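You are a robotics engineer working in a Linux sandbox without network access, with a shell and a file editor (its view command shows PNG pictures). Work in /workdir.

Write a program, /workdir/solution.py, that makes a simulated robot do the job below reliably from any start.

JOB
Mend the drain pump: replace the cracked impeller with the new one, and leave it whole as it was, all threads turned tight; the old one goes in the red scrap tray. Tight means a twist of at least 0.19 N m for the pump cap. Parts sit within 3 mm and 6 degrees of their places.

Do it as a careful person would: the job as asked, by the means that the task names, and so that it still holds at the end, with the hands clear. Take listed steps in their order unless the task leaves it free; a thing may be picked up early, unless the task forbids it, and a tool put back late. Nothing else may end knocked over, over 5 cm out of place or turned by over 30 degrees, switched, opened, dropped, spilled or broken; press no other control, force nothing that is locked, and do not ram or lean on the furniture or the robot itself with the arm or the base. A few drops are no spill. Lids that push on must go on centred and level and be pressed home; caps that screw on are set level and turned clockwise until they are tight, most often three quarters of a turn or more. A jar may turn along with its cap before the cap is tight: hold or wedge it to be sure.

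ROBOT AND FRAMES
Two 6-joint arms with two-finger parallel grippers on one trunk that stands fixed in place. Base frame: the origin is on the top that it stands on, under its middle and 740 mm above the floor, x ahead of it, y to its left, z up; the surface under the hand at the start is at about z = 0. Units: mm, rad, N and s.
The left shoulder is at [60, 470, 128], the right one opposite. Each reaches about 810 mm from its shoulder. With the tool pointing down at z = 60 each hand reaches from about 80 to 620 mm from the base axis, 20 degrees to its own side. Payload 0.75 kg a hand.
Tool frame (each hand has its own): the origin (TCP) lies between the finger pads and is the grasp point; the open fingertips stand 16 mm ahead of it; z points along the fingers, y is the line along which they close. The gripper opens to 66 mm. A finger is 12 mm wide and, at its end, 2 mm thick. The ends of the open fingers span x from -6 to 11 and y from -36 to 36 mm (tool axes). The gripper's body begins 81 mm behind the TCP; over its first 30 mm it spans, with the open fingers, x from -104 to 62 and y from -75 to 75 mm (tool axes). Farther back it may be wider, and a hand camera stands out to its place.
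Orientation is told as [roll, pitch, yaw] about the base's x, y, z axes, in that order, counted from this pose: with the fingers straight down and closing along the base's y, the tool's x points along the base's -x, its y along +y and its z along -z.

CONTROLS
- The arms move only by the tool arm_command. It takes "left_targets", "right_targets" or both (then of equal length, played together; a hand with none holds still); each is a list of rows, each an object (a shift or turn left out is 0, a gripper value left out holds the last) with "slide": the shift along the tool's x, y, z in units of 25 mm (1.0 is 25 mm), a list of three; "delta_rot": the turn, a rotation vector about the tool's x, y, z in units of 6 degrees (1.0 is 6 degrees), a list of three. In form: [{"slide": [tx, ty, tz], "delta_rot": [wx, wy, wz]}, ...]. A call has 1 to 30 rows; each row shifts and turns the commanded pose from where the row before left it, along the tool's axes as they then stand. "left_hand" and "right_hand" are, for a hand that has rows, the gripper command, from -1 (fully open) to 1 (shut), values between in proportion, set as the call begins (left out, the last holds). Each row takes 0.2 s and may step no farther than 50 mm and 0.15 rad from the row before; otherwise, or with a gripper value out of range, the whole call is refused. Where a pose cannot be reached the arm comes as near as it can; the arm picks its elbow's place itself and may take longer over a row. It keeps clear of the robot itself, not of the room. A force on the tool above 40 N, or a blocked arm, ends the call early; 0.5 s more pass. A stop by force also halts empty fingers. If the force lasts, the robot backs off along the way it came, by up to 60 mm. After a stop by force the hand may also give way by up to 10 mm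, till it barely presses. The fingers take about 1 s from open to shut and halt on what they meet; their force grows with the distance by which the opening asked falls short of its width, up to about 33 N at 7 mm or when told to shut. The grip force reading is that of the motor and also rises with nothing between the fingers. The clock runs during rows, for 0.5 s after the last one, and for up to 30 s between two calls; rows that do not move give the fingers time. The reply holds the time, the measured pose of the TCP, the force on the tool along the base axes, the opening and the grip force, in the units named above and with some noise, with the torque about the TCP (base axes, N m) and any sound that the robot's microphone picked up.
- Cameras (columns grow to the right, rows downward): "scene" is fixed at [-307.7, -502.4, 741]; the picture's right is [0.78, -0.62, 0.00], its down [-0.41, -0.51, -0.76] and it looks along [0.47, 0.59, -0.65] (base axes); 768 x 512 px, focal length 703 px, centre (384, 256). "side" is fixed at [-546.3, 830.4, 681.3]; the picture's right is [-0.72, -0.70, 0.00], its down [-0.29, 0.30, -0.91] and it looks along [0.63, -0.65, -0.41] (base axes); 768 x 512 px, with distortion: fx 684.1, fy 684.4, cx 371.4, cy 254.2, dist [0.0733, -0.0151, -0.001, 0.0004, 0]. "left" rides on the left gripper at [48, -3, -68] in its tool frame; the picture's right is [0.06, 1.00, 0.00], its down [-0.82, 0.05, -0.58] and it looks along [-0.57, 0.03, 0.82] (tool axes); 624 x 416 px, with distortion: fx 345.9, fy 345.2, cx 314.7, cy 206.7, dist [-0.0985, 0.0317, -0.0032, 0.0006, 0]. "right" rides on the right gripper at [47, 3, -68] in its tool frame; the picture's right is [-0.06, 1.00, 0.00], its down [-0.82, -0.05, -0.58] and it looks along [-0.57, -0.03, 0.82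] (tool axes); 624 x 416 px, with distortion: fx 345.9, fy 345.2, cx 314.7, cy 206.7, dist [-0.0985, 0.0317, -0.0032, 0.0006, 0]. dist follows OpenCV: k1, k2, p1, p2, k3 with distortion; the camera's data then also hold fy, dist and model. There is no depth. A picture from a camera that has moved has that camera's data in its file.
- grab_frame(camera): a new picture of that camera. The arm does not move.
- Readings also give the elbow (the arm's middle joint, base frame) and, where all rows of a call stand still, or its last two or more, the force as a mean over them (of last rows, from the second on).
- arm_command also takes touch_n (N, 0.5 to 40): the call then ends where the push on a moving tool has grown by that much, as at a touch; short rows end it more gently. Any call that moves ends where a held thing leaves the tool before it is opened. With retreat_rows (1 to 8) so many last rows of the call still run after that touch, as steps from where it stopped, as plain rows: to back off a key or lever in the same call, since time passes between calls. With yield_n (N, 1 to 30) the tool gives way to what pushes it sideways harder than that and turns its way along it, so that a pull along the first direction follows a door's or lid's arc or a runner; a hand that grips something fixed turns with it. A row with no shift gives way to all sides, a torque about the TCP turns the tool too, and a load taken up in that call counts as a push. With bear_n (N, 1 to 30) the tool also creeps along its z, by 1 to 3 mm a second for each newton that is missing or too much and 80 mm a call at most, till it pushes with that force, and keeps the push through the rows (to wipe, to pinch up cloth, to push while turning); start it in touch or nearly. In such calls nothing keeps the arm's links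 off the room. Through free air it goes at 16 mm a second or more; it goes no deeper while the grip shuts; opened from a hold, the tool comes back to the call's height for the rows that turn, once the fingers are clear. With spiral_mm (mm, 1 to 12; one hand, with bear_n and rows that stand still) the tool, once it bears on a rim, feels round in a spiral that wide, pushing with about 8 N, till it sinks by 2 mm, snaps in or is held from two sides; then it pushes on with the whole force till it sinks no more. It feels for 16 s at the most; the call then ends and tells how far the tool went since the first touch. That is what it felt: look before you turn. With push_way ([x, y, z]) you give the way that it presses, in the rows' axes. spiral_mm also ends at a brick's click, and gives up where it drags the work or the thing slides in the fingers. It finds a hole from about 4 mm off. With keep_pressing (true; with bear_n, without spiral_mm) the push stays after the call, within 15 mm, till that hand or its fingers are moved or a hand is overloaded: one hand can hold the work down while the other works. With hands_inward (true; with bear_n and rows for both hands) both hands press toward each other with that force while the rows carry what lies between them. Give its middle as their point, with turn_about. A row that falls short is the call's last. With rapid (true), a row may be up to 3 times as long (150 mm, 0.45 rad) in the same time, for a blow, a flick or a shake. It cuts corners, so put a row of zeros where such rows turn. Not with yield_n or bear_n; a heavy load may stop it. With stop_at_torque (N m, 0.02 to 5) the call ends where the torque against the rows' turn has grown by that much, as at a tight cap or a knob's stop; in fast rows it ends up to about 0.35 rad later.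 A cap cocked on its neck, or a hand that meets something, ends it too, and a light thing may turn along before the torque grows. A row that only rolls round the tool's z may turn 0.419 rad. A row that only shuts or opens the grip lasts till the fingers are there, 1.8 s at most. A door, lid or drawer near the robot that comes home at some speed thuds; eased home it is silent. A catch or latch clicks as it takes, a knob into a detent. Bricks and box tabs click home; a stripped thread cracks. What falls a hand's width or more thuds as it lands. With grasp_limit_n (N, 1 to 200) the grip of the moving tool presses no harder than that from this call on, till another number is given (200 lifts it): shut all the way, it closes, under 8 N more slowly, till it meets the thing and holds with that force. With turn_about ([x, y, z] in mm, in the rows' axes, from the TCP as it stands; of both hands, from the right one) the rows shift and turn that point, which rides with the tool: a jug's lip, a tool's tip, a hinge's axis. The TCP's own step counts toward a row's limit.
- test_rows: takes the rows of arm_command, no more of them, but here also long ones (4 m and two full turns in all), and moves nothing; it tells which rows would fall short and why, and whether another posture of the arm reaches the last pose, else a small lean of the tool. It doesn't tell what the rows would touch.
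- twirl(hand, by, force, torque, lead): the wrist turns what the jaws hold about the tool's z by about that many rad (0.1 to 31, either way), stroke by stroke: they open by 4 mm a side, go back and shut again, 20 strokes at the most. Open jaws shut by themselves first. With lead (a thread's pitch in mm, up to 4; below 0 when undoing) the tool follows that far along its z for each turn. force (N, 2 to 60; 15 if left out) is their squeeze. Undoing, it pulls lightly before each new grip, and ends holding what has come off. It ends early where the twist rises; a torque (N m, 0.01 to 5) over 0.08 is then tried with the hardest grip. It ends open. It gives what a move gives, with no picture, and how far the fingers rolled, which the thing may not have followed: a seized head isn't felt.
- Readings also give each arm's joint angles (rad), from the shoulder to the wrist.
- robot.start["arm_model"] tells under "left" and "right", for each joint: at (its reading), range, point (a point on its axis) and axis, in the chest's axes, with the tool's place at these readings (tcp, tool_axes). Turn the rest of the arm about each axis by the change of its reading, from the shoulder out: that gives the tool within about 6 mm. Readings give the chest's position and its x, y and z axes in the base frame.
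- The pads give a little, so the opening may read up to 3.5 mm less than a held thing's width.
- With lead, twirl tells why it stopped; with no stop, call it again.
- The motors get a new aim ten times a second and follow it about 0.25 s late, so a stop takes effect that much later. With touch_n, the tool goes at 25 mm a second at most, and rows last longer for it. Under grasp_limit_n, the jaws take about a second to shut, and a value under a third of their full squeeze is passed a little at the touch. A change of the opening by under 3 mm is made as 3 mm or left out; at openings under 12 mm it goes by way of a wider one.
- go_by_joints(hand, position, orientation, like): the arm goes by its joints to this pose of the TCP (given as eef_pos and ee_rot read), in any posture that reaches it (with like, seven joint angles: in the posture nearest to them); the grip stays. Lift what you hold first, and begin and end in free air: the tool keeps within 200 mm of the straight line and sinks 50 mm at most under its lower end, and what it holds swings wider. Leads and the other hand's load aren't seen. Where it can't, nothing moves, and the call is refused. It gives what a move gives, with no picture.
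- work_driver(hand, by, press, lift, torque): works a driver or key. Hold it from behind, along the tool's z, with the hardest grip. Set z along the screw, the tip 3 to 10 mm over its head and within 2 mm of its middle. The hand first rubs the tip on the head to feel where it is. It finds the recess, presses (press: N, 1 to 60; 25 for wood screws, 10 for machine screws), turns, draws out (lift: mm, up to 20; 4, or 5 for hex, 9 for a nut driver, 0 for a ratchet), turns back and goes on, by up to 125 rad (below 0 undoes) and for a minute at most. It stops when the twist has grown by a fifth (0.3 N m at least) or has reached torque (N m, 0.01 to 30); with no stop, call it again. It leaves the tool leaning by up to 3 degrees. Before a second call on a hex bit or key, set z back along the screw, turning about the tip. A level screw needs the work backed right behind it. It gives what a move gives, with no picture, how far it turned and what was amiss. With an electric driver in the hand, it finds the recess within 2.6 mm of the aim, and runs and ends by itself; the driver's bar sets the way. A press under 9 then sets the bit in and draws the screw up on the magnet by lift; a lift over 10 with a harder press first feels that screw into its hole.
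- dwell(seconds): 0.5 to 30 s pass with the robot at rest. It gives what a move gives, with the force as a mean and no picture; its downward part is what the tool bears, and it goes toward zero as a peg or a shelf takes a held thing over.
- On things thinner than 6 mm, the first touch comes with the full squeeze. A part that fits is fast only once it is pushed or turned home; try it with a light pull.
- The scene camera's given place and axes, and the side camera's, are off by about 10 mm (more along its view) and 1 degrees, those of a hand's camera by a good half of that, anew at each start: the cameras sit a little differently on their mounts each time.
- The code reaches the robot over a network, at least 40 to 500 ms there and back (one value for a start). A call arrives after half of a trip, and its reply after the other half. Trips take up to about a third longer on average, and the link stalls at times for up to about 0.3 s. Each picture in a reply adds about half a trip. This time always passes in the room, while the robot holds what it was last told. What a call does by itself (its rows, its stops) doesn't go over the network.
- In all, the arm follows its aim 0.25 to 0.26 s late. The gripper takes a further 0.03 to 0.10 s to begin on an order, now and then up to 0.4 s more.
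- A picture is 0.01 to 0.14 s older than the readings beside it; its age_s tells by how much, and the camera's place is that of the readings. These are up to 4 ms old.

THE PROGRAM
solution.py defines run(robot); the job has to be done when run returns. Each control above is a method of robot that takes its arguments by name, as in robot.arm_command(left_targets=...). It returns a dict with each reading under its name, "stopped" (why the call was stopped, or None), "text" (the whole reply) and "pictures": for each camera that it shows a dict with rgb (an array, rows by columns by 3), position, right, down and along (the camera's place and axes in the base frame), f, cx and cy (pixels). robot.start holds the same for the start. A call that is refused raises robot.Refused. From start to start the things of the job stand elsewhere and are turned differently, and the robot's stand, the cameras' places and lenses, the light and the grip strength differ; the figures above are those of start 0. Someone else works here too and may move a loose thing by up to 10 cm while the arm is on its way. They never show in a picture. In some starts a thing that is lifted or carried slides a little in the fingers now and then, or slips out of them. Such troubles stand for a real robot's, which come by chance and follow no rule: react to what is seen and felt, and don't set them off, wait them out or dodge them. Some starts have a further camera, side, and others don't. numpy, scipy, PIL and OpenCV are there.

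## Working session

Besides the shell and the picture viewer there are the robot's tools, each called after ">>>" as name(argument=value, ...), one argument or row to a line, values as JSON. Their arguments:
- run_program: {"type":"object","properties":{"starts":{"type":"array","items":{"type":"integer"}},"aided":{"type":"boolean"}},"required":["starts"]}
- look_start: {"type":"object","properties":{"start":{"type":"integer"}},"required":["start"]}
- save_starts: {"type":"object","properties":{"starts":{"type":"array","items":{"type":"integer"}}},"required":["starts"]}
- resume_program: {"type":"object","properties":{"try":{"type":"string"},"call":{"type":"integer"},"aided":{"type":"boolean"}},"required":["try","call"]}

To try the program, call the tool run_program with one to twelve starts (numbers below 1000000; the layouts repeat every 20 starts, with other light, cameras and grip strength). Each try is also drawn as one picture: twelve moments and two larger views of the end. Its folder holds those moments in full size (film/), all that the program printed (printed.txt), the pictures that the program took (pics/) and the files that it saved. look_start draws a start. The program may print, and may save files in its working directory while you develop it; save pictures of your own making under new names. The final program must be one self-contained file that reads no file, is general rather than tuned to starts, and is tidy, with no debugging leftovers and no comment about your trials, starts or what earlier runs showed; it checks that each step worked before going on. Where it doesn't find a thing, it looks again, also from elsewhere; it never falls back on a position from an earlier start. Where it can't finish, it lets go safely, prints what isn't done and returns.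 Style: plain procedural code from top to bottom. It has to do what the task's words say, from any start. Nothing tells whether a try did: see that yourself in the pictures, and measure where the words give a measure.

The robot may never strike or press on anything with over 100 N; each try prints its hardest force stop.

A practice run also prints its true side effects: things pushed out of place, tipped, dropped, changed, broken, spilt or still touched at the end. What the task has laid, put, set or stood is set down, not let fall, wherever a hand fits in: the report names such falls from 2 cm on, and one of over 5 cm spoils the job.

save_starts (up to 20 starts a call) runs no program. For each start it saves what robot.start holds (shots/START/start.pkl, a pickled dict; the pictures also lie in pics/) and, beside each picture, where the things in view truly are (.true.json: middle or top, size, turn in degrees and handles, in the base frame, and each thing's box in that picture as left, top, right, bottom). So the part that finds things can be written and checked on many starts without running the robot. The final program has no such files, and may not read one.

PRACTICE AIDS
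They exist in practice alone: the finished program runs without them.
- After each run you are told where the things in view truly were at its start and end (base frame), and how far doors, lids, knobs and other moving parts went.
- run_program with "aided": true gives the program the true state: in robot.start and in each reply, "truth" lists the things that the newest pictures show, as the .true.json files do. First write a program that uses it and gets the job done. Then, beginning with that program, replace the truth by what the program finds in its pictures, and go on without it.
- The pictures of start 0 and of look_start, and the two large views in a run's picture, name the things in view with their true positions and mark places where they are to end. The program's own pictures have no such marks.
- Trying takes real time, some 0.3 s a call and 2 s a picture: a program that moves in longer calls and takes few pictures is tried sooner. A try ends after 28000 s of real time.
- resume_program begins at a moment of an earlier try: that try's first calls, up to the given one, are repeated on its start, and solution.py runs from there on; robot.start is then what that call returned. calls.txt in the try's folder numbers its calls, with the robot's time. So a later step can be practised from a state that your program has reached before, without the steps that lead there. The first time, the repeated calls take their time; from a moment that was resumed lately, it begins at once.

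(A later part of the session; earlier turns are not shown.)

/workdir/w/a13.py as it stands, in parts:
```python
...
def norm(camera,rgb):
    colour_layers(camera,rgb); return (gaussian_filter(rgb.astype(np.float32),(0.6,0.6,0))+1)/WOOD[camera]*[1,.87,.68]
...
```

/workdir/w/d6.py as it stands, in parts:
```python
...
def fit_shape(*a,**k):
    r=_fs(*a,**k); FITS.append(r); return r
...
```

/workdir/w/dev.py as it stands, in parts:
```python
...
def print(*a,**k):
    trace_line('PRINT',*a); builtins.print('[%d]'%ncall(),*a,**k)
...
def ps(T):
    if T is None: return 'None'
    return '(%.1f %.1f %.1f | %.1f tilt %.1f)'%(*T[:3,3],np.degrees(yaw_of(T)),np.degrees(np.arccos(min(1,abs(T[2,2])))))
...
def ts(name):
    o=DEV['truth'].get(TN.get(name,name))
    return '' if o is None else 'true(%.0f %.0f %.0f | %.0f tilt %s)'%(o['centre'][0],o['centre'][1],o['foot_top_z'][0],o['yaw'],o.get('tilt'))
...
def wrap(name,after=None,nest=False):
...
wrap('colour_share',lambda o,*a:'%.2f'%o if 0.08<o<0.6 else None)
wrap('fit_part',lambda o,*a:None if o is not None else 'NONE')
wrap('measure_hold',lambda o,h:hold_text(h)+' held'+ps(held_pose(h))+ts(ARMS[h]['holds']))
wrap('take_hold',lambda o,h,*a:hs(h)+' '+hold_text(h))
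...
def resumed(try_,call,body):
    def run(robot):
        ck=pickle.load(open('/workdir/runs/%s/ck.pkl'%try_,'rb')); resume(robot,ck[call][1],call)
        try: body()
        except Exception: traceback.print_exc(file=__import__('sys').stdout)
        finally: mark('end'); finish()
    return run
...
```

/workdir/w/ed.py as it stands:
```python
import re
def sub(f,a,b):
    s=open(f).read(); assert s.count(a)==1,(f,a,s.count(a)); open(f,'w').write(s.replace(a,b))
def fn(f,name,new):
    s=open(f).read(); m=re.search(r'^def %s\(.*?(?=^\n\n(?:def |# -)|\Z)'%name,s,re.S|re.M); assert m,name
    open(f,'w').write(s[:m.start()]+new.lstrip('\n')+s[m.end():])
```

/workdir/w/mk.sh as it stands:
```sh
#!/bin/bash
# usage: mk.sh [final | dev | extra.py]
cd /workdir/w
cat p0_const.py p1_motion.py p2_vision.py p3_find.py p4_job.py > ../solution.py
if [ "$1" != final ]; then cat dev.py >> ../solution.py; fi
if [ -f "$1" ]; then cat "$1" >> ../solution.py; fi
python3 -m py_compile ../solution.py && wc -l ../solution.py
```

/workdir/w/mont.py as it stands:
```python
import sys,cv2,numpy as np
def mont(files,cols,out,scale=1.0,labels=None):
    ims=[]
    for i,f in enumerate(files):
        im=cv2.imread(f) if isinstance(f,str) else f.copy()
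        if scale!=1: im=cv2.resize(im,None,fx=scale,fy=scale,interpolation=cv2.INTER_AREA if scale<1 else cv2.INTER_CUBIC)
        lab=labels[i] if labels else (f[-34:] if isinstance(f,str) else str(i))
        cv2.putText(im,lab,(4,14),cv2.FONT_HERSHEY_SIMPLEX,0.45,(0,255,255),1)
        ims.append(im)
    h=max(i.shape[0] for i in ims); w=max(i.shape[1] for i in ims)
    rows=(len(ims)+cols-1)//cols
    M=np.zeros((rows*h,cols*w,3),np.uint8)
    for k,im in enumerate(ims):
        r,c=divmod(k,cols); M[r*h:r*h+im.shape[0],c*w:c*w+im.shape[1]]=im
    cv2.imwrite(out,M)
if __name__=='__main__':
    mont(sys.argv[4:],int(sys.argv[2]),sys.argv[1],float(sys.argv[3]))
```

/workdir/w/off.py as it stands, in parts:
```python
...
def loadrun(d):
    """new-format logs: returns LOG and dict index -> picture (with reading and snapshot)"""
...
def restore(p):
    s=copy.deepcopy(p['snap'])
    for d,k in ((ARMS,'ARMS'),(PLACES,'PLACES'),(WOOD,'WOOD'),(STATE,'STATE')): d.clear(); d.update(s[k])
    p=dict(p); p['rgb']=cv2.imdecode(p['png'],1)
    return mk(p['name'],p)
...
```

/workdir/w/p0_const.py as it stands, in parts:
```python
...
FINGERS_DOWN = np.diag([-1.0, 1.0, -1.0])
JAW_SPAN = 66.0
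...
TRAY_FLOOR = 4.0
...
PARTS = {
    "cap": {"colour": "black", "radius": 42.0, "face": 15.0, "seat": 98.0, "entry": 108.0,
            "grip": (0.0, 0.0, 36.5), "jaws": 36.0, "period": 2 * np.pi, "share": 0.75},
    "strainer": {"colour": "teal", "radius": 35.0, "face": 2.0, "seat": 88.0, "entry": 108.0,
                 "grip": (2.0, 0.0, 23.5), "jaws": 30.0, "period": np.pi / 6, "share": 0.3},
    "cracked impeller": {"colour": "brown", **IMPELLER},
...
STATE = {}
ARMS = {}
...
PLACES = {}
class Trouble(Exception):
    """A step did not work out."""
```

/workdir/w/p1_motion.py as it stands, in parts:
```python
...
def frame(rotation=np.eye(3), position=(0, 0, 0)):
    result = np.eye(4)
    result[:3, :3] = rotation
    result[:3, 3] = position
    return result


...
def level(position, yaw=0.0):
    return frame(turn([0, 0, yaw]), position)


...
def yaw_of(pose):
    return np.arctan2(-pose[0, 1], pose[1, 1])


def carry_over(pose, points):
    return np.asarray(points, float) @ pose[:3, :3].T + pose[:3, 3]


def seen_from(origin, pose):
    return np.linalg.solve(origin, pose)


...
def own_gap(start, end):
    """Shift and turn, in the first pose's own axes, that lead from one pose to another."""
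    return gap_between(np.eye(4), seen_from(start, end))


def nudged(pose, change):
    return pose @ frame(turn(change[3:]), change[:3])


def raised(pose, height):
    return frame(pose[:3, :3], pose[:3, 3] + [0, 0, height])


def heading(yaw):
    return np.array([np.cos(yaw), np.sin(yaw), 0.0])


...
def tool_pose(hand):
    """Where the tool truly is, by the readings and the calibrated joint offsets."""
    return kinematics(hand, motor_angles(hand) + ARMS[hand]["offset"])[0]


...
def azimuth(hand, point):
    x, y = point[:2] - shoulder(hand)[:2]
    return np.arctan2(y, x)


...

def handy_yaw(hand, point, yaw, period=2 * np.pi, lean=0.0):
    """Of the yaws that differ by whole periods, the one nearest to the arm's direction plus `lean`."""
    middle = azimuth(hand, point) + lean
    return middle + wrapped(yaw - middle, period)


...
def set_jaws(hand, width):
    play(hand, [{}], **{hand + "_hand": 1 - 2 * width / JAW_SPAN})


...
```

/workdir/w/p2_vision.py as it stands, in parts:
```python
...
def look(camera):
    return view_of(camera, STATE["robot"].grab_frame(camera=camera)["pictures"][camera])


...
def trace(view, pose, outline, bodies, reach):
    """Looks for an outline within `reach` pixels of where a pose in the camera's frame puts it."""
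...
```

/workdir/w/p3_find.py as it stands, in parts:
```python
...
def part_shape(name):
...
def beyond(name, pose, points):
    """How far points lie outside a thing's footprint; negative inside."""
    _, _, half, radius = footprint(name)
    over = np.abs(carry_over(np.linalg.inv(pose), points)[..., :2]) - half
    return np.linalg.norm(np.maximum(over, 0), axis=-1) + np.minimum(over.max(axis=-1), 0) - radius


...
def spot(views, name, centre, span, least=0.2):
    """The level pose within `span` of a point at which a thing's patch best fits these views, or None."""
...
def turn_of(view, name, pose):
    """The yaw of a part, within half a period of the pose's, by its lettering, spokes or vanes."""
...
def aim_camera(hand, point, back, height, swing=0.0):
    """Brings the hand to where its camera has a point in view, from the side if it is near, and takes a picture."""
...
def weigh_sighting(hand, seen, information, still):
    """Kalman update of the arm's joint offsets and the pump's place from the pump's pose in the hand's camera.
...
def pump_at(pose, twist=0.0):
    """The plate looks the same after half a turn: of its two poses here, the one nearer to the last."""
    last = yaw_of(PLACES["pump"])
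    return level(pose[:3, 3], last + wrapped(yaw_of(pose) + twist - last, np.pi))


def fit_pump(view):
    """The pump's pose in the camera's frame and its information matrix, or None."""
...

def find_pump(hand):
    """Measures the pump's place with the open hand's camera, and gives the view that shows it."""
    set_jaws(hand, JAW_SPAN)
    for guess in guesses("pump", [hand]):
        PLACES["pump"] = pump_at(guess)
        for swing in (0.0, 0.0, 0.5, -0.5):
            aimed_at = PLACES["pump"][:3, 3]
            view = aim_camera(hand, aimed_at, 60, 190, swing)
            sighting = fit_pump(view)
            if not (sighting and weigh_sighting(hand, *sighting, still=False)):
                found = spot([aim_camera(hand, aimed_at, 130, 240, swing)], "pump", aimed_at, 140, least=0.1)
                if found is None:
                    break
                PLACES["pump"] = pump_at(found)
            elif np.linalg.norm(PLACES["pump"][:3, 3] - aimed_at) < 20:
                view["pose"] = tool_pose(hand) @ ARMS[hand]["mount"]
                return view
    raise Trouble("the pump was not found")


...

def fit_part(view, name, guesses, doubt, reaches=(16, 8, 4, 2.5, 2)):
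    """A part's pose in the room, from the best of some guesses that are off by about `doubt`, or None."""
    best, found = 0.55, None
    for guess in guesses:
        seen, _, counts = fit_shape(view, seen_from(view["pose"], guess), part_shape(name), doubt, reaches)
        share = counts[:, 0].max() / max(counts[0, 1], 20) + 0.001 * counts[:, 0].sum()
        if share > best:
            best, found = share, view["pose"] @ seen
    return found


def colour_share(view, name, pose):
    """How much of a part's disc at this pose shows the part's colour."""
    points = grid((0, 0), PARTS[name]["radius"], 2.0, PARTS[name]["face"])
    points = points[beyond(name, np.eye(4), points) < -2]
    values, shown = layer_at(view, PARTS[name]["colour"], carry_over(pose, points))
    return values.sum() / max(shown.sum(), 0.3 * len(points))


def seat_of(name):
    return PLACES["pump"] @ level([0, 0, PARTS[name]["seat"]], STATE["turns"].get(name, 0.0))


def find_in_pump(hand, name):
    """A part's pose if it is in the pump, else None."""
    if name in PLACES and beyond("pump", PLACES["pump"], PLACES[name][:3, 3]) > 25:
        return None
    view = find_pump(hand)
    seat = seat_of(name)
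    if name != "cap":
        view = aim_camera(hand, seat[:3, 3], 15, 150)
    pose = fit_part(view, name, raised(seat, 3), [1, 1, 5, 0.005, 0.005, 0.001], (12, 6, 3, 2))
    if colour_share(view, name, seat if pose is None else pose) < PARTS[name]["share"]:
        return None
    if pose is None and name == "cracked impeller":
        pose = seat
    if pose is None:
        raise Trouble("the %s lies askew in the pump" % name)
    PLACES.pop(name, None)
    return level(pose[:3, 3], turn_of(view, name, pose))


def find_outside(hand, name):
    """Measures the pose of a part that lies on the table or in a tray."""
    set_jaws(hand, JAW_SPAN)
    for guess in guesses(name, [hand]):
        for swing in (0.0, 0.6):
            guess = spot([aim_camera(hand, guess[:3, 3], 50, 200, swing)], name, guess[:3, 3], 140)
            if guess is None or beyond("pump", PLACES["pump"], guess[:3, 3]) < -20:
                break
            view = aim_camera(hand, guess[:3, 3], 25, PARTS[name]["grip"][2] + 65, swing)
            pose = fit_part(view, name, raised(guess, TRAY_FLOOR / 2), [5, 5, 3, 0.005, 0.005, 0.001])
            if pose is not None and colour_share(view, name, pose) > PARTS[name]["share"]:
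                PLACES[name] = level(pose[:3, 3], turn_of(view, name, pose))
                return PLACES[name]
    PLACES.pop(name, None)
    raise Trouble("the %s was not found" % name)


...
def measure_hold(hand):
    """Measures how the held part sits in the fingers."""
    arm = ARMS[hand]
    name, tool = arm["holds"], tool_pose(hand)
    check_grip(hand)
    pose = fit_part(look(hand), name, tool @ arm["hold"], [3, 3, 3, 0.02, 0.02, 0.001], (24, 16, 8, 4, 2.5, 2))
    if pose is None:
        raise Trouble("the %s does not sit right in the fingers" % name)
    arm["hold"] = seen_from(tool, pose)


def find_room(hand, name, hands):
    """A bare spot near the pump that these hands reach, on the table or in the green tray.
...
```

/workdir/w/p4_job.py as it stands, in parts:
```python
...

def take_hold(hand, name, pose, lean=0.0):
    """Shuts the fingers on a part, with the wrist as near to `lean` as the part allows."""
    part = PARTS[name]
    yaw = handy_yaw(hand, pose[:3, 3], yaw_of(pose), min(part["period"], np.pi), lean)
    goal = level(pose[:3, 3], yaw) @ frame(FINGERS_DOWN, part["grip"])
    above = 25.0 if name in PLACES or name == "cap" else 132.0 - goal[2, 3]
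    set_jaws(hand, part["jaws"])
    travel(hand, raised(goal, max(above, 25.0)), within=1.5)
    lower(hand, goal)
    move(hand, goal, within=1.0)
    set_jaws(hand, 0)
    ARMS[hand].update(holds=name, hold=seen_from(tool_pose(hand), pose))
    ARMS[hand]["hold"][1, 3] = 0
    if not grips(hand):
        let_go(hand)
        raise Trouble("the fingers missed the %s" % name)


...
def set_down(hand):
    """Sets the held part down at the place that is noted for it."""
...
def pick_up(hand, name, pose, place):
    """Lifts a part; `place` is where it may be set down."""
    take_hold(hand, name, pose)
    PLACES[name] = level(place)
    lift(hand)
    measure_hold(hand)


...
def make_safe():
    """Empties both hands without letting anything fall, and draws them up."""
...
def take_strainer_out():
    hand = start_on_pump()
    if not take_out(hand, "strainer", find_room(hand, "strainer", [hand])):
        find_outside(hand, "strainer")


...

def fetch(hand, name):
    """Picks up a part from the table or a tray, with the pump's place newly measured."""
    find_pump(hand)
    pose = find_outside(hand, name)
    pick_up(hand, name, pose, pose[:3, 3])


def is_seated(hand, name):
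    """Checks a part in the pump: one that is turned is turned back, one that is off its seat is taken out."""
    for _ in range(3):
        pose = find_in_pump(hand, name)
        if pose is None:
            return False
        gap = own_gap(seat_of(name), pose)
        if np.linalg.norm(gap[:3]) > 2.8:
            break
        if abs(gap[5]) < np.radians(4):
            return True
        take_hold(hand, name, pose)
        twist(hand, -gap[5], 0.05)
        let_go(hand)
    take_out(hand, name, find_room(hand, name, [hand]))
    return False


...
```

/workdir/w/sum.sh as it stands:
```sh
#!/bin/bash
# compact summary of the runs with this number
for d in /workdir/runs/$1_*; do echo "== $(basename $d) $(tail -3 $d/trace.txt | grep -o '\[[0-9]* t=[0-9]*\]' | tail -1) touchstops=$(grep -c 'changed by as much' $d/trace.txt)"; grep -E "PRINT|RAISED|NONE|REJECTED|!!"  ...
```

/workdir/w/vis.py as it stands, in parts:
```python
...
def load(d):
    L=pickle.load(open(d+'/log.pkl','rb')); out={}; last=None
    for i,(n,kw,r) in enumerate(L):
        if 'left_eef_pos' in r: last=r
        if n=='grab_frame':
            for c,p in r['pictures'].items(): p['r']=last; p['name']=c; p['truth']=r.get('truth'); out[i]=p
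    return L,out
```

```bash
cd /workdir/w; python3 - <<'EOF'
from ed import *
sub('p0_const.py','''"period": 2 * np.pi, "share": 0.75}''','''"period": 2 * np.pi, "share": 0.55}''')
sub('p3_find.py','''def colour_share(''','''def fit_leaning(view, name, guess):
    """The pose of a part that does not lie flat, or None. A part with a round stem leans along its x axis."""
    guesses = [nudged(guess, np.r_[0, 0, 5, 0.3 * heading(k * np.pi / 6)]) for k in range(12)]
    pose = fit_part(view, name, guesses, [4, 4, 5, 0.15, 0.15, 0.001])
    if pose is None:
        return None
    yaw = turn_of(view, name, pose) if name == "cap" else np.arctan2(pose[1, 2], pose[0, 2])
    return pose @ level([0, 0, 0], yaw - yaw_of(pose))


def fit_resting(view, name, guess, doubt, reaches=(16, 8, 4, 2.5, 2)):
    """The pose of a part that lies flat, or else leans, near a guess that is off by `doubt` in place; or None."""
    pose = fit_part(view, name, [guess], np.r_[doubt, 0.005, 0.005, 0.001], reaches)
    if pose is None:
        pose = fit_leaning(view, name, guess)
    if pose is None or leans(pose):
        return pose
    return level(pose[:3, 3], turn_of(view, name, pose))


def colour_share(''')
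sub('p1_motion.py','''def carry_over(''','''def leans(pose):
    return pose[2, 2] < np.cos(np.radians(6))


def carry_over(''')
fn('p3_find.py','find_in_pump','''def find_in_pump(hand, name):
    """A part's pose if it is in the pump, else None."""
    if name in PLACES and beyond("pump", PLACES["pump"], PLACES[name][:3, 3]) > 25:
        return None
    find_pump(hand)
    seat = seat_of(name)
    view = aim_camera(hand, seat[:3, 3], 15, 185 if name == "cap" else 150)
    if colour_share(view, name, raised(seat, 3)) < PARTS[name]["share"]:
        return None
    PLACES.pop(name, None)
    pose = fit_resting(view, name, raised(seat, 3), [1, 1, 5], (12, 6, 3, 2))
    if pose is None and name != "cracked impeller":
        raise Trouble("the %s lies askew in the pump" % name)
    return level(seat[:3, 3], turn_of(view, name, seat)) if pose is None else pose
''')
sub('p3_find.py','''            pose = fit_part(view, name, raised(guess, TRAY_FLOOR / 2), [5, 5, 3, 0.005, 0.005, 0.001])
            if pose is not None and colour_share(view, name, pose) > PARTS[name]["share"]:
                PLACES[name] = level(pose[:3, 3], turn_of(view, name, pose))
                return PLACES[name]
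''','''            pose = fit_resting(view, name, raised(guess, TRAY_FLOOR / 2), [5, 5, 3])
            if pose is not None and colour_share(view, name, pose) > PARTS[name]["share"]:
                PLACES[name] = level(pose[:3, 3])
                return pose
''')
sub('p3_find.py','''fit_part(look(hand), name, tool @ arm["hold"], [3, 3, 3''','''fit_part(look(hand), name, [tool @ arm["hold"]], [3, 3, 3''')
fn('p3_find.py','find_pump','''def find_pump(hand):
    """Measures the pump's place with the open hand's camera."""
    set_jaws(hand, JAW_SPAN)
    for guess in guesses("pump", [hand]):
        PLACES["pump"] = pump_at(guess)
        for swing in (0.0, 0.0, 0.5, -0.5):
            aimed_at = PLACES["pump"][:3, 3]
            sighting = fit_pump(aim_camera(hand, aimed_at, 60, 190, swing))
            if not (sighting and weigh_sighting(hand, *sighting, still=False)):
                found = spot([aim_camera(hand, aimed_at, 130, 240, swing)], "pump", aimed_at, 140, least=0.1)
                if found is None:
                    break
                PLACES["pump"] = pump_at(found)
            elif np.linalg.norm(PLACES["pump"][:3, 3] - aimed_at) < 20:
                return
    raise Trouble("the pump was not found")
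''')
sub('p3_find.py','''    guesses = [nudged(guess, np.r_[0, 0, 5, 0.3 * heading(k * np.pi / 6)]) for k in range(12)]
    pose = fit_part(view, name, guesses, ''','''    starts = [nudged(guess, np.r_[0, 0, 5, 0.3 * heading(k * np.pi / 6)]) for k in range(12)]
    pose = fit_part(view, name, starts, ''')
fn('p3_find.py','fit_part','''def fit_part(view, name, starts, doubt, reaches=(16, 8, 4, 2.5, 2)):
    """A part's pose in the room, from the best of some starting poses that are off by about `doubt`, or None."""
    most, found = 0, None
    for start in starts:
        seen, _, counts = fit_shape(view, seen_from(view["pose"], start), part_shape(name), doubt, reaches)
        if counts[:, 0].max() >= 0.55 * max(counts[0, 1], 20) and counts[:, 0].sum() > most:
            most, found = counts[:, 0].sum(), view["pose"] @ seen
    return found
''')
sub('p4_job.py','''    yaw = handy_yaw(hand, pose[:3, 3], yaw_of(pose), min(part["period"], np.pi), lean)
    goal = level(pose[:3, 3], yaw) @ frame(FINGERS_DOWN, part["grip"])
''','''    yaw = handy_yaw(hand, pose[:3, 3], yaw_of(pose), np.pi if leans(pose) else min(part["period"], np.pi), roll)
    goal = level(pose[:3, 3] + (part["grip"][2] - 5) * pose[:3, 2] * [1, 1, 0], yaw) @ frame(FINGERS_DOWN, part["grip"])
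''')
sub('p4_job.py','''def take_hold(hand, name, pose, lean=0.0):
    """Shuts the fingers on a part, with the wrist as near to `lean` as the part allows."""''','''def take_hold(hand, name, pose, roll=0.0):
    """Shuts the fingers on a part, with the wrist's roll as near to the given one as the part allows."""''')
sub('p1_motion.py','''period=2 * np.pi, lean=0.0):
    """Of the yaws that differ by whole periods, the one nearest to the arm's direction plus `lean`."""
    middle = azimuth(hand, point) + lean''','''period=2 * np.pi, roll=0.0):
    """Of the yaws that differ by whole periods, the one nearest to the arm's direction plus `roll`."""
    middle = azimuth(hand, point) + roll''')
sub('p4_job.py','''    ARMS[hand]["hold"][1, 3] = 0
''','''    ARMS[hand]["hold"][1, 3] = 0
''')
fn('p4_job.py','fetch','''def fetch(hand, name):
    """Picks up a part from the table or a tray, with the pump's place newly measured; lays it flat first if it leans."""
    find_pump(hand)
    pose = find_outside(hand, name)
    if leans(pose):
        pick_up(hand, name, pose, find_room(hand, name, [hand]))
        set_down(hand)
        pose = find_outside(hand, name)
    pick_up(hand, name, pose, pose[:3, 3])
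''')
sub('p4_job.py','''        if np.linalg.norm(gap[:3]) > 2.8:
            break''','''        if np.linalg.norm(gap[:3]) > 2.8 or leans(pose):
            break''')
sub('dev.py',"wrap('fit_part',lambda o,*a:None if o is not None else 'NONE')","wrap('fit_part',lambda o,*a:None if o is not None else 'NONE')\nwrap('fit_leaning',lambda o,v,n,g:'LEANING '+ps(o)+ts(n))")
EOF
cat > x4.py <<'EOF'

def body():
    make_safe()
    take_strainer_out()
    hand=STATE['worker']; find_outside(hand,'strainer'); print(ts('strainer'),ts('pump'))
run=resumed(TRY,184,body)
EOF
sed -i "s/TRY/'026_start21'/" x4.py; ./mk.sh x4.py; python3 -c "
import pickle
ck=pickle.load(open('/workdir/runs/026_start21/ck.pkl','rb')); print({k:v[0] for k,v in ck.items()})
ck=pickle.load(open('/workdir/runs/026_start29/ck.pkl','rb')); print({k:v[0] for k,v in ck.items()})"; grep -h "cracked impeller" ../runs/02[016]_*/trace.txt | grep -c NONE; grep -h "find_in_pump.*cracked" ../runs/02[016]_*/trace.txt | wc -l
```

```text
1413 ../solution.py
{0: 'look_around[]', 7: 'get_ready[]', 35: 'take_cap_off[]', 142: 'take_cap_off[]', 158: "set_down['left']", 164: 'take_strainer_out[]', 172: "pick_up['left', 'strainer']", 184: 'take_strainer_out[]', 193: 'take_strainer_out[]', 202: 'take_strainer_out[]', 211: 'take_strainer_out[]'}
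{0: 'look_around[]', 5: 'get_ready[]', 33: 'take_cap_off[]', 143: 'take_cap_off[]', 157: "set_down['left']", 163: 'take_strainer_out[]', 171: "pick_up['left', 'strainer']", 184: 'take_strainer_out[]', 193: 'take_strainer_out[]', 202: 'take_strainer_out[]', 211: 'take_strainer_out[]'}
11
28
```

>>> resume_program(
  try="026_start21",
  call=184,
  aided=true,
)

```text
start 21: the program ran to its end; ended at 363 s after 28 calls; force stops 0; side effects: none; picture: runs/028_start21/film.png
truly, at the start (base frame, mm): drain pump middle [309.0, 20.0, 54.0], turned -109.0 degrees; new impeller middle [209.0, 259.0, 17.0], turned -77.0 degrees; pump cap middle [309.0, 20.0, 115.0], turned -109.0 degrees; pump scrap top [269.0, -226.0, 4.0], turned -80.0 degrees; pump leaflet middle [530.0, 65.0, 133.0], turned -85.0 degrees; green spares tray middle [240.0, 312.0, 6.0], turned -77.0 degrees; red scrap tray middle [269.0, -226.0, 6.0], turned -80.0 degrees
truly, at the end (base frame, mm): drain pump middle [309.0, 20.0, 54.0], turned -109.0 degrees; new impeller middle [209.0, 259.0, 17.0], turned -77.0 degrees; coin strainer middle [122.0, 171.0, 9.0], turned -94.0 degrees; pump cap middle [210.0, 130.0, 17.0], turned -65.0 degrees; pump scrap top [269.0, -226.0, 4.0], turned -80.0 degrees; green spares tray middle [240.0, 312.0, 6.0], turned -77.0 degrees; red scrap tray middle [269.0, -226.0, 6.0], turned -80.0 degrees; pump leaflet middle [530.0, 65.0, 133.0], turned -85.0 degrees
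[212] true(122 171 0 | -94 tilt 0) true(309 20 0 | -109 tilt 0)
```

```bash
cd /workdir; grep -E "LEANING|take_hold|measure_hold|press" runs/028_start21/trace.txt | cut -c1-220; cat > w/d12.py <<'EOF'
exec(open('w/off.py').read())
import glob,re
TN={'cap':'pump cap','strainer':'coin strainer'}
S={}
for d in sorted(sum((glob.glob('runs/%s_*'%a) for a in sys.argv[1:]),[])):
    L,P=loadrun(d); tr=open(d+'/trace.txt').read()
    for m in re.finditer(r"\[(\d+) t=\d+\] find_in_pump\['(\w+)', '([\w ]+)'\] (None|\()",tr):
        i=int(m[1]); name=m[3]
        if i not in P or name=='cap' or P[i]['r'][m[2]+'_eef_pos'][2]>170: continue
        v=restore(P[i]); seat=seat_of(name)
        if np.linalg.norm(tool_pose(m[2])[:2,3]-seat[:2,3])>45: continue
        sh=colour_share(v,name,raised(seat,3)); S.setdefault((name,m[4]),[]).append(sh)
        if m[4]=='(':
            flat=fit_part(v,name,[raised(seat,3)],[1,1,5,.005,.005,.001],(12,6,3,2))
            ln=fit_leaning(v,name,raised(seat,3))
            if flat is None or (ln is not None and leans(ln)): print(d,i,name,'flat',flat is not None,'lean',None if ln is None else (own_gap(seat,ln)*D)[:5],'%.2f'%sh,flush=True)
for k,a in S.items(): print(k,len(a),'%.2f %.2f'%(min(a),max(a)))
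EOF
python3 w/d12.py 020 021 026
```

```text
  [194 t=330] fit_leaning['strainer'] LEANING (315.0 29.0 96.0 | -86.5 tilt 22.0)true(309 20 77 | -106 tilt 23)
    [199 t=339] take_hold['left', 'strainer'] tool(316.2 20.9 120.0 | -86.8 tilt 0.2) F=[-0.6, 1.1, 0.0] T=[0.12, 0.06, 0.01] op=12.3 tcp in part [-1.43 -0.22 25.32] tilt [-21.3    0.51]
    [201 t=342] measure_hold['left'] tcp in part [-1.98  0.09 26.22] tilt [-21.32  -0.09] held(315.8 29.2 162.3 | -86.8 tilt 21.6)true(309 20 145 | -105 tilt 23)
    [205 t=352] press['left', 3.0] tool(127.2 175.6 33.6 | -77.3 tilt 21.9) F=[-0.2, 0.4, 3.5] T=[0.19, 0.05, -0.03] op=12.3 held(127.6 173.6 7.4 | -77.2 tilt 0.1)
runs/020_start10 178 cracked impeller flat False lean None 0.80
runs/020_start10 247 new impeller flat True lean [-0.02  0.42  2.35  4.89  5.34] 0.72
runs/020_start12 194 cracked impeller flat False lean None 0.70
runs/020_start12 306 new impeller flat True lean [ 0.62 -0.16  3.73 11.51  1.29] 0.60
runs/020_start17 211 cracked impeller flat False lean None 0.80
runs/020_start6 170 cracked impeller flat True lean [ 0.12 -0.75  1.59  6.81  6.23] 0.90
runs/020_start8 206 cracked impeller flat False lean [-2.1   0.52  6.16 -1.46  7.87] 0.93
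runs/020_start8 267 new impeller flat True lean [-0.72  0.72  3.61  5.65  6.74] 0.80
runs/020_start9 181 cracked impeller flat False lean None 0.69
runs/020_start9 240 new impeller flat True lean [ 0.06 -0.8   2.41  9.2   0.4 ] 0.69
runs/021_start11 195 cracked impeller flat False lean None 0.75
runs/021_start11 271 new impeller flat True lean [ 0.65 -0.25  2.73  4.82  4.98] 0.75
runs/021_start11 314 strainer flat True lean [  1.41   1.51   8.56 -21.82  14.7 ] 0.78
runs/021_start13 166 cracked impeller flat True lean [-0.94 -0.96  1.14  6.45  6.16] 0.88
runs/021_start14 146 strainer flat True lean [ 0.45  0.13  5.4   0.27 22.71] 0.79
runs/021_start16 149 strainer flat True lean [ 0.93  0.17  7.92  0.04 16.81] 0.78
runs/021_start16 198 cracked impeller flat False lean None 0.72
runs/021_start16 270 new impeller flat True lean [1.22 0.32 5.03 7.   6.46] 0.69
runs/021_start16 279 new impeller flat True lean [ 0.49 -0.25  3.9   7.22  5.85] 0.69
runs/021_start16 339 new impeller flat True lean [0.08 0.65 5.22 6.76 6.62] 0.71
runs/021_start16 414 new impeller flat True lean [0.52 0.22 4.91 7.72 6.51] 0.69
runs/021_start16 423 new impeller flat True lean [ 0.26 -0.39  3.17  5.92  5.32] 0.71
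runs/021_start16 484 new impeller flat True lean [1.12 0.41 4.86 7.24 5.84] 0.71
runs/021_start18 193 cracked impeller flat False lean None 0.88
runs/021_start18 253 new impeller flat True lean [ 0.61  0.59  4.63 -7.84  3.44] 0.74
runs/021_start35 164 strainer flat True lean [ 1.26  1.48 10.55  3.78 15.67] 0.78
runs/021_start35 193 cracked impeller flat True lean [  1.58   1.61   6.17 -14.44   0.56] 0.92
runs/021_start35 321 new impeller flat True lean [ 0.28 -0.02  4.11 10.33  1.12] 0.74
runs/021_start37 203 cracked impeller flat False lean None 0.64
runs/021_start37 266 new impeller flat True lean [ 0.12 -0.07  2.78  9.39  2.14] 0.64
runs/021_start37 311 strainer flat True lean [  0.54   0.35   6.34 -11.26  21.91] 0.75
runs/026_start12 230 cracked impeller flat False lean None 0.69
runs/026_start12 253 cracked impeller flat False lean None 0.69
runs/026_start12 440 new impeller flat True lean [-0.44 -0.47  2.82  6.6   6.96] 0.60
runs/026_start20 213 cracked impeller flat True lean [-0.43  0.87  1.79 10.86  2.32] 0.92
runs/026_start20 234 cracked impeller flat True lean [ 0.03  0.55  2.79 10.57  1.26] 0.92
runs/026_start23 167 strainer flat True lean [ 1.68  0.01  7.71  8.51 12.03] 0.78
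runs/026_start23 188 strainer flat True lean [ 0.45 -0.43  5.81 -2.98 16.27] 0.78
runs/026_start23 235 cracked impeller flat True lean [-1.18  1.12  6.66  4.83  7.66] 0.81
runs/026_start23 263 cracked impeller flat True lean [-0.94 -0.17  3.35  8.27  6.09] 0.82
runs/026_start23 346 new impeller flat True lean [ 0.16 -0.08  3.55 -8.69  1.98] 0.75
runs/026_start23 410 strainer flat True lean [ 1.2  -0.95  6.78 -3.73 14.9 ] 0.75
runs/026_start26 246 cracked impeller flat True lean [ 0.11  1.52  4.29 11.13  1.15] 0.93
runs/026_start26 399 new impeller flat True lean [-0.98 -1.4   6.63 16.77 16.7 ] 0.78
runs/026_start29 171 strainer flat True lean [ 0.98  0.16  7.45  7.27 14.18] 0.77
('strainer', '(') 42 0.71 0.79
('cracked impeller', '(') 22 0.61 0.93
('new impeller', '(') 30 0.60 0.80
```

```bash
cd /workdir/w; python3 - <<'EOF'
from ed import *
fn('p3_find.py','find_in_pump','''def find_in_pump(hand, name):
    """A part's pose if it is in the pump, else None. The cracked impeller is too dark in there to be fitted."""
    if name in PLACES and beyond("pump", PLACES["pump"], PLACES[name][:3, 3]) > 25:
        return None
    find_pump(hand)
    seat = seat_of(name)
    view = aim_camera(hand, seat[:3, 3], 15, 185 if name == "cap" else 150)
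    if colour_share(view, name, raised(seat, 3)) < PARTS[name]["share"]:
        return None
    PLACES.pop(name, None)
    if name == "cracked impeller":
        return level(seat[:3, 3], turn_of(view, name, seat))
    pose = fit_resting(view, name, raised(seat, 3), [1, 1, 5], (12, 6, 3, 2))
    if pose is None:
        raise Trouble("the %s lies askew in the pump" % name)
    return pose
''')
EOF
cd ..; python3 - <<'EOF'
import pickle,glob,numpy as np
for d in sorted(glob.glob('runs/0[12]*_start*')):
    try: L=pickle.load(open(d+'/log.pkl','rb'))
    except Exception: continue
    for i,e in enumerate(L):
        r=e[2]
        if e[0]=='arm_command' and r['stopped'] and 'left the tool' in r['stopped']:
            h='left' if 'left_targets' in e[1] else 'right'; p=[x[2] for x in L[:i] if x[0]!='grab_frame'][-1]
            print(d,i,p[h+'_eef_pos'],'->',r[h+'_eef_pos'],len(e[1][h+'_targets']),r['stopped'][:110])
EOF
```

```text
runs/019_start4 197 [290.5, 4.9, 88.5] -> [290.6, 3.3, 123.1] 9 stopped in row 5 (right hand): the held thing left the tool; the commanded pose is now the measured one
runs/020_start10 367 [253.6, 319.2, 40.2] -> [251.4, 323.2, 164.9] 14 stopped in row 14 (left hand): the held thing left the tool; the commanded pose is now the measured one
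runs/021_start35 43 [402.3, 51.5, 88.5] -> [372.1, 107.3, 89.2] 18 stopped in row 18 (left hand): the held thing left the tool; the commanded pose is now the measured one
runs/021_start35 446 [336.9, 290.8, 39.5] -> [333.6, 291.6, 115.3] 16 stopped in row 9 (left hand): the held thing left the tool; the commanded pose is now the measured one
runs/026_start20 494 [195.4, 171.1, 37.3] -> [194.1, 171.0, 104.1] 8 stopped in row 8 (left hand): the held thing left the tool; the commanded pose is now the measured one
```

```bash
cd /workdir/w; ./mk.sh dev
```

```text
1409 ../solution.py
```

>>> run_program(
  starts=[26,25,22,20,38,29],
  aided=true,
)

```text
start 26: the program ran to its end; ended at 736 s after 447 calls; force stops 0; side effects: none; picture: runs/029_start26/film.png
truly, at the start (base frame, mm): drain pump middle [196.0, 98.0, 54.0], turned -111.0 degrees; new impeller middle [236.0, 327.0, 17.0], turned -116.0 degrees; pump cap middle [196.0, 98.0, 115.0], turned -111.0 degrees; pump scrap top [335.0, -175.0, 4.0], turned -104.0 degrees; red scrap tray middle [335.0, -175.0, 6.0], turned -104.0 degrees; green spares tray middle [293.0, 349.0, 6.0], turned -116.0 degrees; pump leaflet middle [597.0, 106.0, 133.0], turned -90.0 degrees
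truly, at the end (base frame, mm): drain pump middle [196.0, 98.0, 54.0], turned -111.0 degrees; new impeller middle [196.0, 98.0, 73.0], turned 160.0 degrees; pump cap middle [196.0, 98.0, 115.0], turned -116.0 degrees; cracked impeller middle [334.0, -175.0, 17.0], turned -131.0 degrees; pump scrap top [335.0, -175.0, 4.0], turned -104.0 degrees; green spares tray middle [293.0, 349.0, 6.0], turned -116.0 degrees; red scrap tray middle [335.0, -175.0, 6.0], turned -104.0 degrees; blue tape gun middle [111.0, 794.0, 29.0], turned 10.0 degrees
[447] The pump is mended.

start 25: the program ran to its end; ended at 765 s after 476 calls; force stops 0; side effects: none; picture: runs/029_start25/film.png
truly, at the start (base frame, mm): drain pump middle [367.0, 80.0, 54.0], turned -87.0 degrees; new impeller middle [238.0, 362.0, 17.0], turned -126.0 degrees; pump cap middle [367.0, 80.0, 115.0], turned -87.0 degrees; pump scrap top [334.0, -191.0, 4.0], turned -83.0 degrees; green spares tray middle [299.0, 373.0, 6.0], turned -126.0 degrees; pump leaflet middle [591.0, 150.0, 133.0], turned -93.0 degrees; red scrap tray middle [334.0, -191.0, 6.0], turned -83.0 degrees
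truly, at the end (base frame, mm): drain pump middle [367.0, 80.0, 54.0], turned -87.0 degrees; new impeller middle [367.0, 80.0, 73.0], turned -177.0 degrees; pump cap middle [367.0, 80.0, 115.0], turned -91.0 degrees; cracked impeller middle [334.0, -194.0, 17.0], turned -134.0 degrees; pump scrap top [334.0, -191.0, 4.0], turned -83.0 degrees; green spares tray middle [299.0, 373.0, 6.0], turned -126.0 degrees; red scrap tray middle [334.0, -191.0, 6.0], turned -83.0 degrees; blue tape gun middle [111.0, 794.0, 29.0], turned 10.0 degrees
[476] The pump is mended.

start 22: the program ran to its end; ended at 809 s after 460 calls; force stops 0; side effects: none; picture: runs/029_start22/film.png
truly, at the start (base frame, mm): drain pump middle [365.0, 91.0, 54.0], turned -53.0 degrees; new impeller middle [247.0, 313.0, 17.0], turned -82.0 degrees; pump cap middle [365.0, 91.0, 115.0], turned -53.0 degrees; pump scrap top [339.0, -165.0, 4.0], turned -94.0 degrees; red scrap tray middle [339.0, -165.0, 6.0], turned -94.0 degrees; green spares tray middle [283.0, 363.0, 6.0], turned -82.0 degrees; pump leaflet middle [587.0, 83.0, 133.0], turned -89.0 degrees
truly, at the end (base frame, mm): drain pump middle [365.0, 91.0, 54.0], turned -53.0 degrees; new impeller middle [365.0, 91.0, 73.0], turned -54.0 degrees; pump cap middle [365.0, 91.0, 115.0], turned -59.0 degrees; cracked impeller middle [340.0, -165.0, 17.0], turned -42.0 degrees; pump scrap top [339.0, -165.0, 4.0], turned -94.0 degrees; green spares tray middle [283.0, 363.0, 6.0], turned -82.0 degrees; red scrap tray middle [339.0, -165.0, 6.0], turned -94.0 degrees
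[460] The pump is mended.

start 20: the program ran to its end; ended at 763 s after 480 calls; force stops 0; side effects: none; picture: runs/029_start20/film.png
truly, at the start (base frame, mm): drain pump middle [255.0, 39.0, 54.0], turned -66.0 degrees; new impeller middle [204.0, 296.0, 17.0], turned -108.0 degrees; pump cap middle [255.0, 39.0, 115.0], turned -66.0 degrees; pump scrap top [257.0, -250.0, 4.0], turned -70.0 degrees; pump leaflet middle [509.0, 132.0, 133.0], turned -95.0 degrees; red scrap tray middle [257.0, -250.0, 6.0], turned -70.0 degrees; green spares tray middle [259.0, 325.0, 6.0], turned -108.0 degrees
truly, at the end (base frame, mm): drain pump middle [255.0, 39.0, 54.0], turned -66.0 degrees; new impeller middle [255.0, 39.0, 73.0], turned -156.0 degrees; pump cap middle [255.0, 39.0, 115.0], turned -69.0 degrees; cracked impeller middle [253.0, -250.0, 17.0], turned -123.0 degrees; pump scrap top [257.0, -250.0, 4.0], turned -70.0 degrees; green spares tray middle [259.0, 325.0, 6.0], turned -108.0 degrees; red scrap tray middle [257.0, -250.0, 6.0], turned -70.0 degrees; pump leaflet middle [509.0, 132.0, 133.0], turned -95.0 degrees; blue tape gun middle [61.0, 744.0, 29.0], turned 10.0 degrees
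[480] The pump is mended.

start 38: the program ran to its end; ended at 858 s after 547 calls; force stops 0; side effects: none; picture: runs/029_start38/film.png
truly, at the start (base frame, mm): drain pump middle [206.0, -10.0, 54.0], turned -47.0 degrees; new impeller middle [215.0, 183.0, 17.0], turned -75.0 degrees; pump cap middle [206.0, -10.0, 115.0], turned -47.0 degrees; pump scrap top [265.0, -279.0, 4.0], turned -85.0 degrees; pump leaflet middle [520.0, -17.0, 133.0], turned -92.0 degrees; red scrap tray middle [265.0, -279.0, 6.0], turned -85.0 degrees; green spares tray middle [244.0, 238.0, 6.0], turned -75.0 degrees
truly, at the end (base frame, mm): drain pump middle [206.0, -10.0, 54.0], turned -47.0 degrees; new impeller middle [207.0, -10.0, 73.0], turned -46.0 degrees; pump cap middle [206.0, -10.0, 115.0], turned -53.0 degrees; cracked impeller middle [263.0, -279.0, 17.0], turned -56.0 degrees; pump scrap top [265.0, -279.0, 4.0], turned -85.0 degrees; red scrap tray middle [265.0, -279.0, 6.0], turned -85.0 degrees; green spares tray middle [244.0, 238.0, 6.0], turned -75.0 degrees; blue tape gun middle [61.0, 694.0, 29.0], turned 10.0 degrees
[390] screw cap on: the left arm was stopped: stopped in row 13 (left hand): the held thing left the tool; the commanded pose is now the measured one
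[547] The pump is mended.

start 29: the program ran to its end; ended at 863 s after 473 calls; force stops 0; side effects: none; picture: runs/029_start29/film.png
truly, at the start (base frame, mm): drain pump middle [215.0, -2.0, 54.0], turned -67.0 degrees; new impeller middle [158.0, 187.0, 17.0], turned -95.0 degrees; pump cap middle [215.0, -2.0, 115.0], turned -67.0 degrees; pump scrap top [232.0, -235.0, 4.0], turned -85.0 degrees; pump leaflet middle [465.0, -125.0, 133.0], turned -95.0 degrees; red scrap tray middle [232.0, -235.0, 6.0], turned -85.0 degrees; green spares tray middle [204.0, 229.0, 6.0], turned -95.0 degrees
truly, at the end (base frame, mm): drain pump middle [215.0, -2.0, 54.0], turned -67.0 degrees; new impeller middle [215.0, -2.0, 73.0], turned -66.0 degrees; pump cap middle [215.0, -2.0, 115.0], turned -72.0 degrees; cracked impeller middle [230.0, -236.0, 17.0], turned -128.0 degrees; pump scrap top [232.0, -235.0, 4.0], turned -85.0 degrees; green spares tray middle [204.0, 229.0, 6.0], turned -95.0 degrees; red scrap tray middle [232.0, -235.0, 6.0], turned -85.0 degrees; pump leaflet middle [465.0, -125.0, 133.0], turned -95.0 degrees; blue tape gun middle [11.0, 694.0, 29.0], turned 10.0 degrees
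[473] The pump is mended.
```

```bash
cd /workdir; w/sum.sh 029; cat > w/d13.py <<'EOF'
import pickle,glob,re,sys,numpy as np
for d in sorted(glob.glob('runs/%s_*'%sys.argv[1])):
    L=pickle.load(open(d+'/log.pkl','rb')); tr=open(d+'/trace.txt').read()
    el=np.array([r['right_elbow'] for n,kw,r,s in L if 'right_elbow' in r])
    E=[]
    for m in re.finditer(r"find_in_pump\['left', 'cap'\] \((\S+) (\S+) (\S+) \| (\S+) .*true\((\S+) (\S+) (\S+) \| (\S+)",tr):
        g=np.array([float(x) for x in m.groups()]); e=g[:4]-g[4:]; e[3]=(e[3]+180)%360-180; E.append(e)
    E=np.array(E); np.set_printoptions(precision=1,suppress=True)
    print(d,'elbow min y %.0f'%el[:,1].min(),'cap err min',E.min(0),'max',E.max(0))
    for l in tr.split('\n'):
        if 'find_tray' in l or 'calibrate_mount' in l: print('    ',l.strip()[:130])
    print('    last',[ (l.split('find_in_pump')[1][16:70]) for l in tr.split('\n') if "find_in_pump['left', 'cap']" in l][-3:])
EOF
python3 w/d13.py 029
```

```text
== 029_start20 [479 t=759] touchstops=0
== 029_start22 [459 t=805] touchstops=0
== 029_start25 [475 t=761] touchstops=0
== 029_start26 [446 t=732] touchstops=0
== 029_start29 [472 t=858] touchstops=0
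== 029_start38 [546 t=853] touchstops=0
  [266 t=442] fit_part['new impeller'] NONE
      [390] !! ['stopped in row 13 (left hand): the held thing left the tool; the commanded pose is now the']
    [390 t=613] move['left']{'step': 10} RAISED Trouble('the left arm was stopped: stopped in row 13 (left hand): the held thing left the tool; the commanded pose is now 
  [390 t=613] pick_up['left', 'cap'] RAISED Trouble('the left arm was stopped: stopped in row 13 (left hand): the held thing left the tool; the commanded pose is now the 
[390 t=613] screw_cap_on[] RAISED Trouble('the left arm was stopped: stopped in row 13 (left hand): the held thing left the tool; the commanded pose is now the measured o
PRINT screw cap on: the left arm was stopped: stopped in row 13 (left hand): the held thing left the tool; the commanded pose is now the measured one
runs/029_start20 elbow min y -473 cap err min [ 5.8  4.3 -0.2  0.8] max [6.3 4.8 0.8 3.4]
     [7 t=11] calibrate_mount['left'] True [ 38.71  -7.47 -68.2 ]
     [28 t=47] find_tray['green tray', 'left'] (264.0 332.0 0.0 | 72.0 tilt 0.0)true(259 325 0 | -108 tilt 0)
     [208 t=340] calibrate_mount['right'] True [ 52.56  -1.81 -79.49]
     [227 t=376] find_tray['red tray', 'right'] (260.0 -252.0 0.0 | 108.0 tilt 0.0)true(257 -250 0 | -70 tilt 0)
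     [253 t=422] find_tray['red tray', 'right'] (264.0 -248.0 0.0 | 108.0 tilt 0.0)true(257 -250 0 | -70 tilt 0)
    last ['(260.8 43.4 98.8 | -12.9 tilt 0.0)true(255 39 98 | -14', '(260.9 43.3 98.1 | -61.7 tilt 0.0)true(255 39 98 | -63', '(260.9 43.5 98.4 | -67.3 tilt 0.0)true(255 39 98 | -69']
runs/029_start22 elbow min y -469 cap err min [ 0.4  6.2 -0.7  0.4] max [1.1 7.1 0.6 2.9]
     [8 t=13] calibrate_mount['left'] True [ 45.64  -6.4  -55.74]
     [29 t=52] find_tray['green tray', 'left'] (280.0 368.0 0.0 | 100.0 tilt 0.0)true(283 363 0 | -82 tilt 0)
     [190 t=346] calibrate_mount['right'] True [ 53.79   3.15 -73.17]
     [211 t=387] find_tray['red tray', 'right'] (348.0 -172.0 0.0 | 84.0 tilt 0.0)true(339 -165 0 | -94 tilt 0)
     [236 t=438] find_tray['red tray', 'right'] (348.0 -172.0 0.0 | 84.0 tilt 0.0)true(339 -165 0 | -94 tilt 0)
    last ['(365.8 97.9 98.6 | -6.8 tilt 0.0)true(365 91 98 | -8 t', '(365.7 97.9 98.2 | -52.6 tilt 0.0)true(365 91 98 | -53', '(365.8 97.8 98.2 | -57.7 tilt 0.0)true(365 91 98 | -59']
runs/029_start25 elbow min y -469 cap err min [-8.6 -5.5 -0.3 -1. ] max [-7.9 -4.8  0.6  0.4]
     [7 t=10] calibrate_mount['left'] True [ 43.99   2.34 -68.99]
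     [28 t=46] find_tray['green tray', 'left'] (296.0 368.0 0.0 | 52.0 tilt 0.0)true(299 373 0 | -126 tilt 0)
     [198 t=327] calibrate_mount['right'] True [ 51.08  12.48 -82.11]
     [217 t=362] find_tray['red tray', 'right'] (336.0 -192.0 0.0 | 96.0 tilt 0.0)true(334 -191 0 | -83 tilt 0)
     [242 t=411] find_tray['red tray', 'right'] (336.0 -192.0 0.0 | 96.0 tilt 0.0)true(334 -191 0 | -83 tilt 0)
    last ['(358.6 75.1 99.1 | -15.2 tilt 0.0)true(367 80 99 | -15', '(358.8 75.2 98.6 | -85.7 tilt 0.0)true(367 80 98 | -85', '(358.5 75.2 98.3 | -90.8 tilt 0.0)true(367 80 98 | -91']
runs/029_start26 elbow min y -469 cap err min [-4.8 -4.1 -0.3 -1.2] max [-4.3 -3.8  0.9  0.7]
     [7 t=10] calibrate_mount['left'] True [ 50.46  -9.48 -64.15]
     [26 t=43] find_tray['green tray', 'left'] (292.0 344.0 0.0 | 64.0 tilt 0.0)true(293 349 0 | -116 tilt 0)
     [184 t=313] calibrate_mount['right'] True [ 47.16   0.48 -57.33]
     [203 t=350] find_tray['red tray', 'right'] (332.0 -180.0 0.0 | 76.0 tilt 0.0)true(335 -175 0 | -104 tilt 0)
     [228 t=398] find_tray['red tray', 'right'] (332.0 -180.0 0.0 | 76.0 tilt 0.0)true(335 -175 0 | -104 tilt 0)
    last ['(191.3 93.9 99.2 | -29.6 tilt 0.0)true(196 98 99 | -29', '(191.4 94.0 98.4 | -116.2 tilt 0.0)true(196 98 98 | -1', '(191.5 93.9 98.5 | -116.7 tilt 0.0)true(196 98 98 | -1']
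runs/029_start29 elbow min y -476 cap err min [-12.7  -6.3  -0.8  -1.3] max [-11.8  -5.6   0.4   0.8]
     [7 t=12] calibrate_mount['left'] True [ 45.18  -4.31 -63.1 ]
     [26 t=51] find_tray['green tray', 'left'] (196.0 224.0 0.0 | 84.0 tilt 0.0)true(204 229 0 | -95 tilt 0)
     [185 t=350] calibrate_mount['right'] True [ 44.26   5.17 -61.67]
     [204 t=391] find_tray['red tray', 'right'] (228.0 -236.0 0.0 | 96.0 tilt 0.0)true(232 -235 0 | -85 tilt 0)
     [234 t=450] find_tray['red tray', 'right'] (228.0 -232.0 0.0 | 96.0 tilt 0.0)true(232 -235 0 | -85 tilt 0)
    last ['(202.4 -7.8 98.5 | -14.6 tilt 0.0)true(215 -2 99 | -14', '(202.6 -7.9 98.2 | -67.9 tilt 0.0)true(215 -2 98 | -68', '(202.7 -8.0 98.1 | -72.9 tilt 0.0)true(215 -2 98 | -72']
runs/029_start38 elbow min y -482 cap err min [ 9.2  7.9 -0.7  0.9] max [9.8 8.8 0.6 4. ]
     [7 t=11] calibrate_mount['left'] True [ 48.56  -0.44 -58.24]
     [26 t=45] find_tray['green tray', 'left'] (248.0 248.0 0.0 | 108.0 tilt 0.0)true(244 238 0 | -75 tilt 0)
     [172 t=289] calibrate_mount['right'] True [ 40.6    4.74 -66.73]
     [191 t=325] find_tray['red tray', 'right'] (264.0 -280.0 0.0 | 96.0 tilt 0.0)true(265 -279 0 | -85 tilt 0)
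     [221 t=376] find_tray['red tray', 'right'] (264.0 -280.0 0.0 | 96.0 tilt 0.0)true(265 -279 0 | -85 tilt 0)
    last ['(215.4 -1.4 98.6 | 2.7 tilt 0.0)true(206 -10 98 | 1 ti', '(215.3 -1.6 97.8 | -50.0 tilt 0.0)true(206 -10 98 | -5', '(215.3 -1.2 97.8 | -51.1 tilt 0.0)true(206 -10 98 | -5']
```

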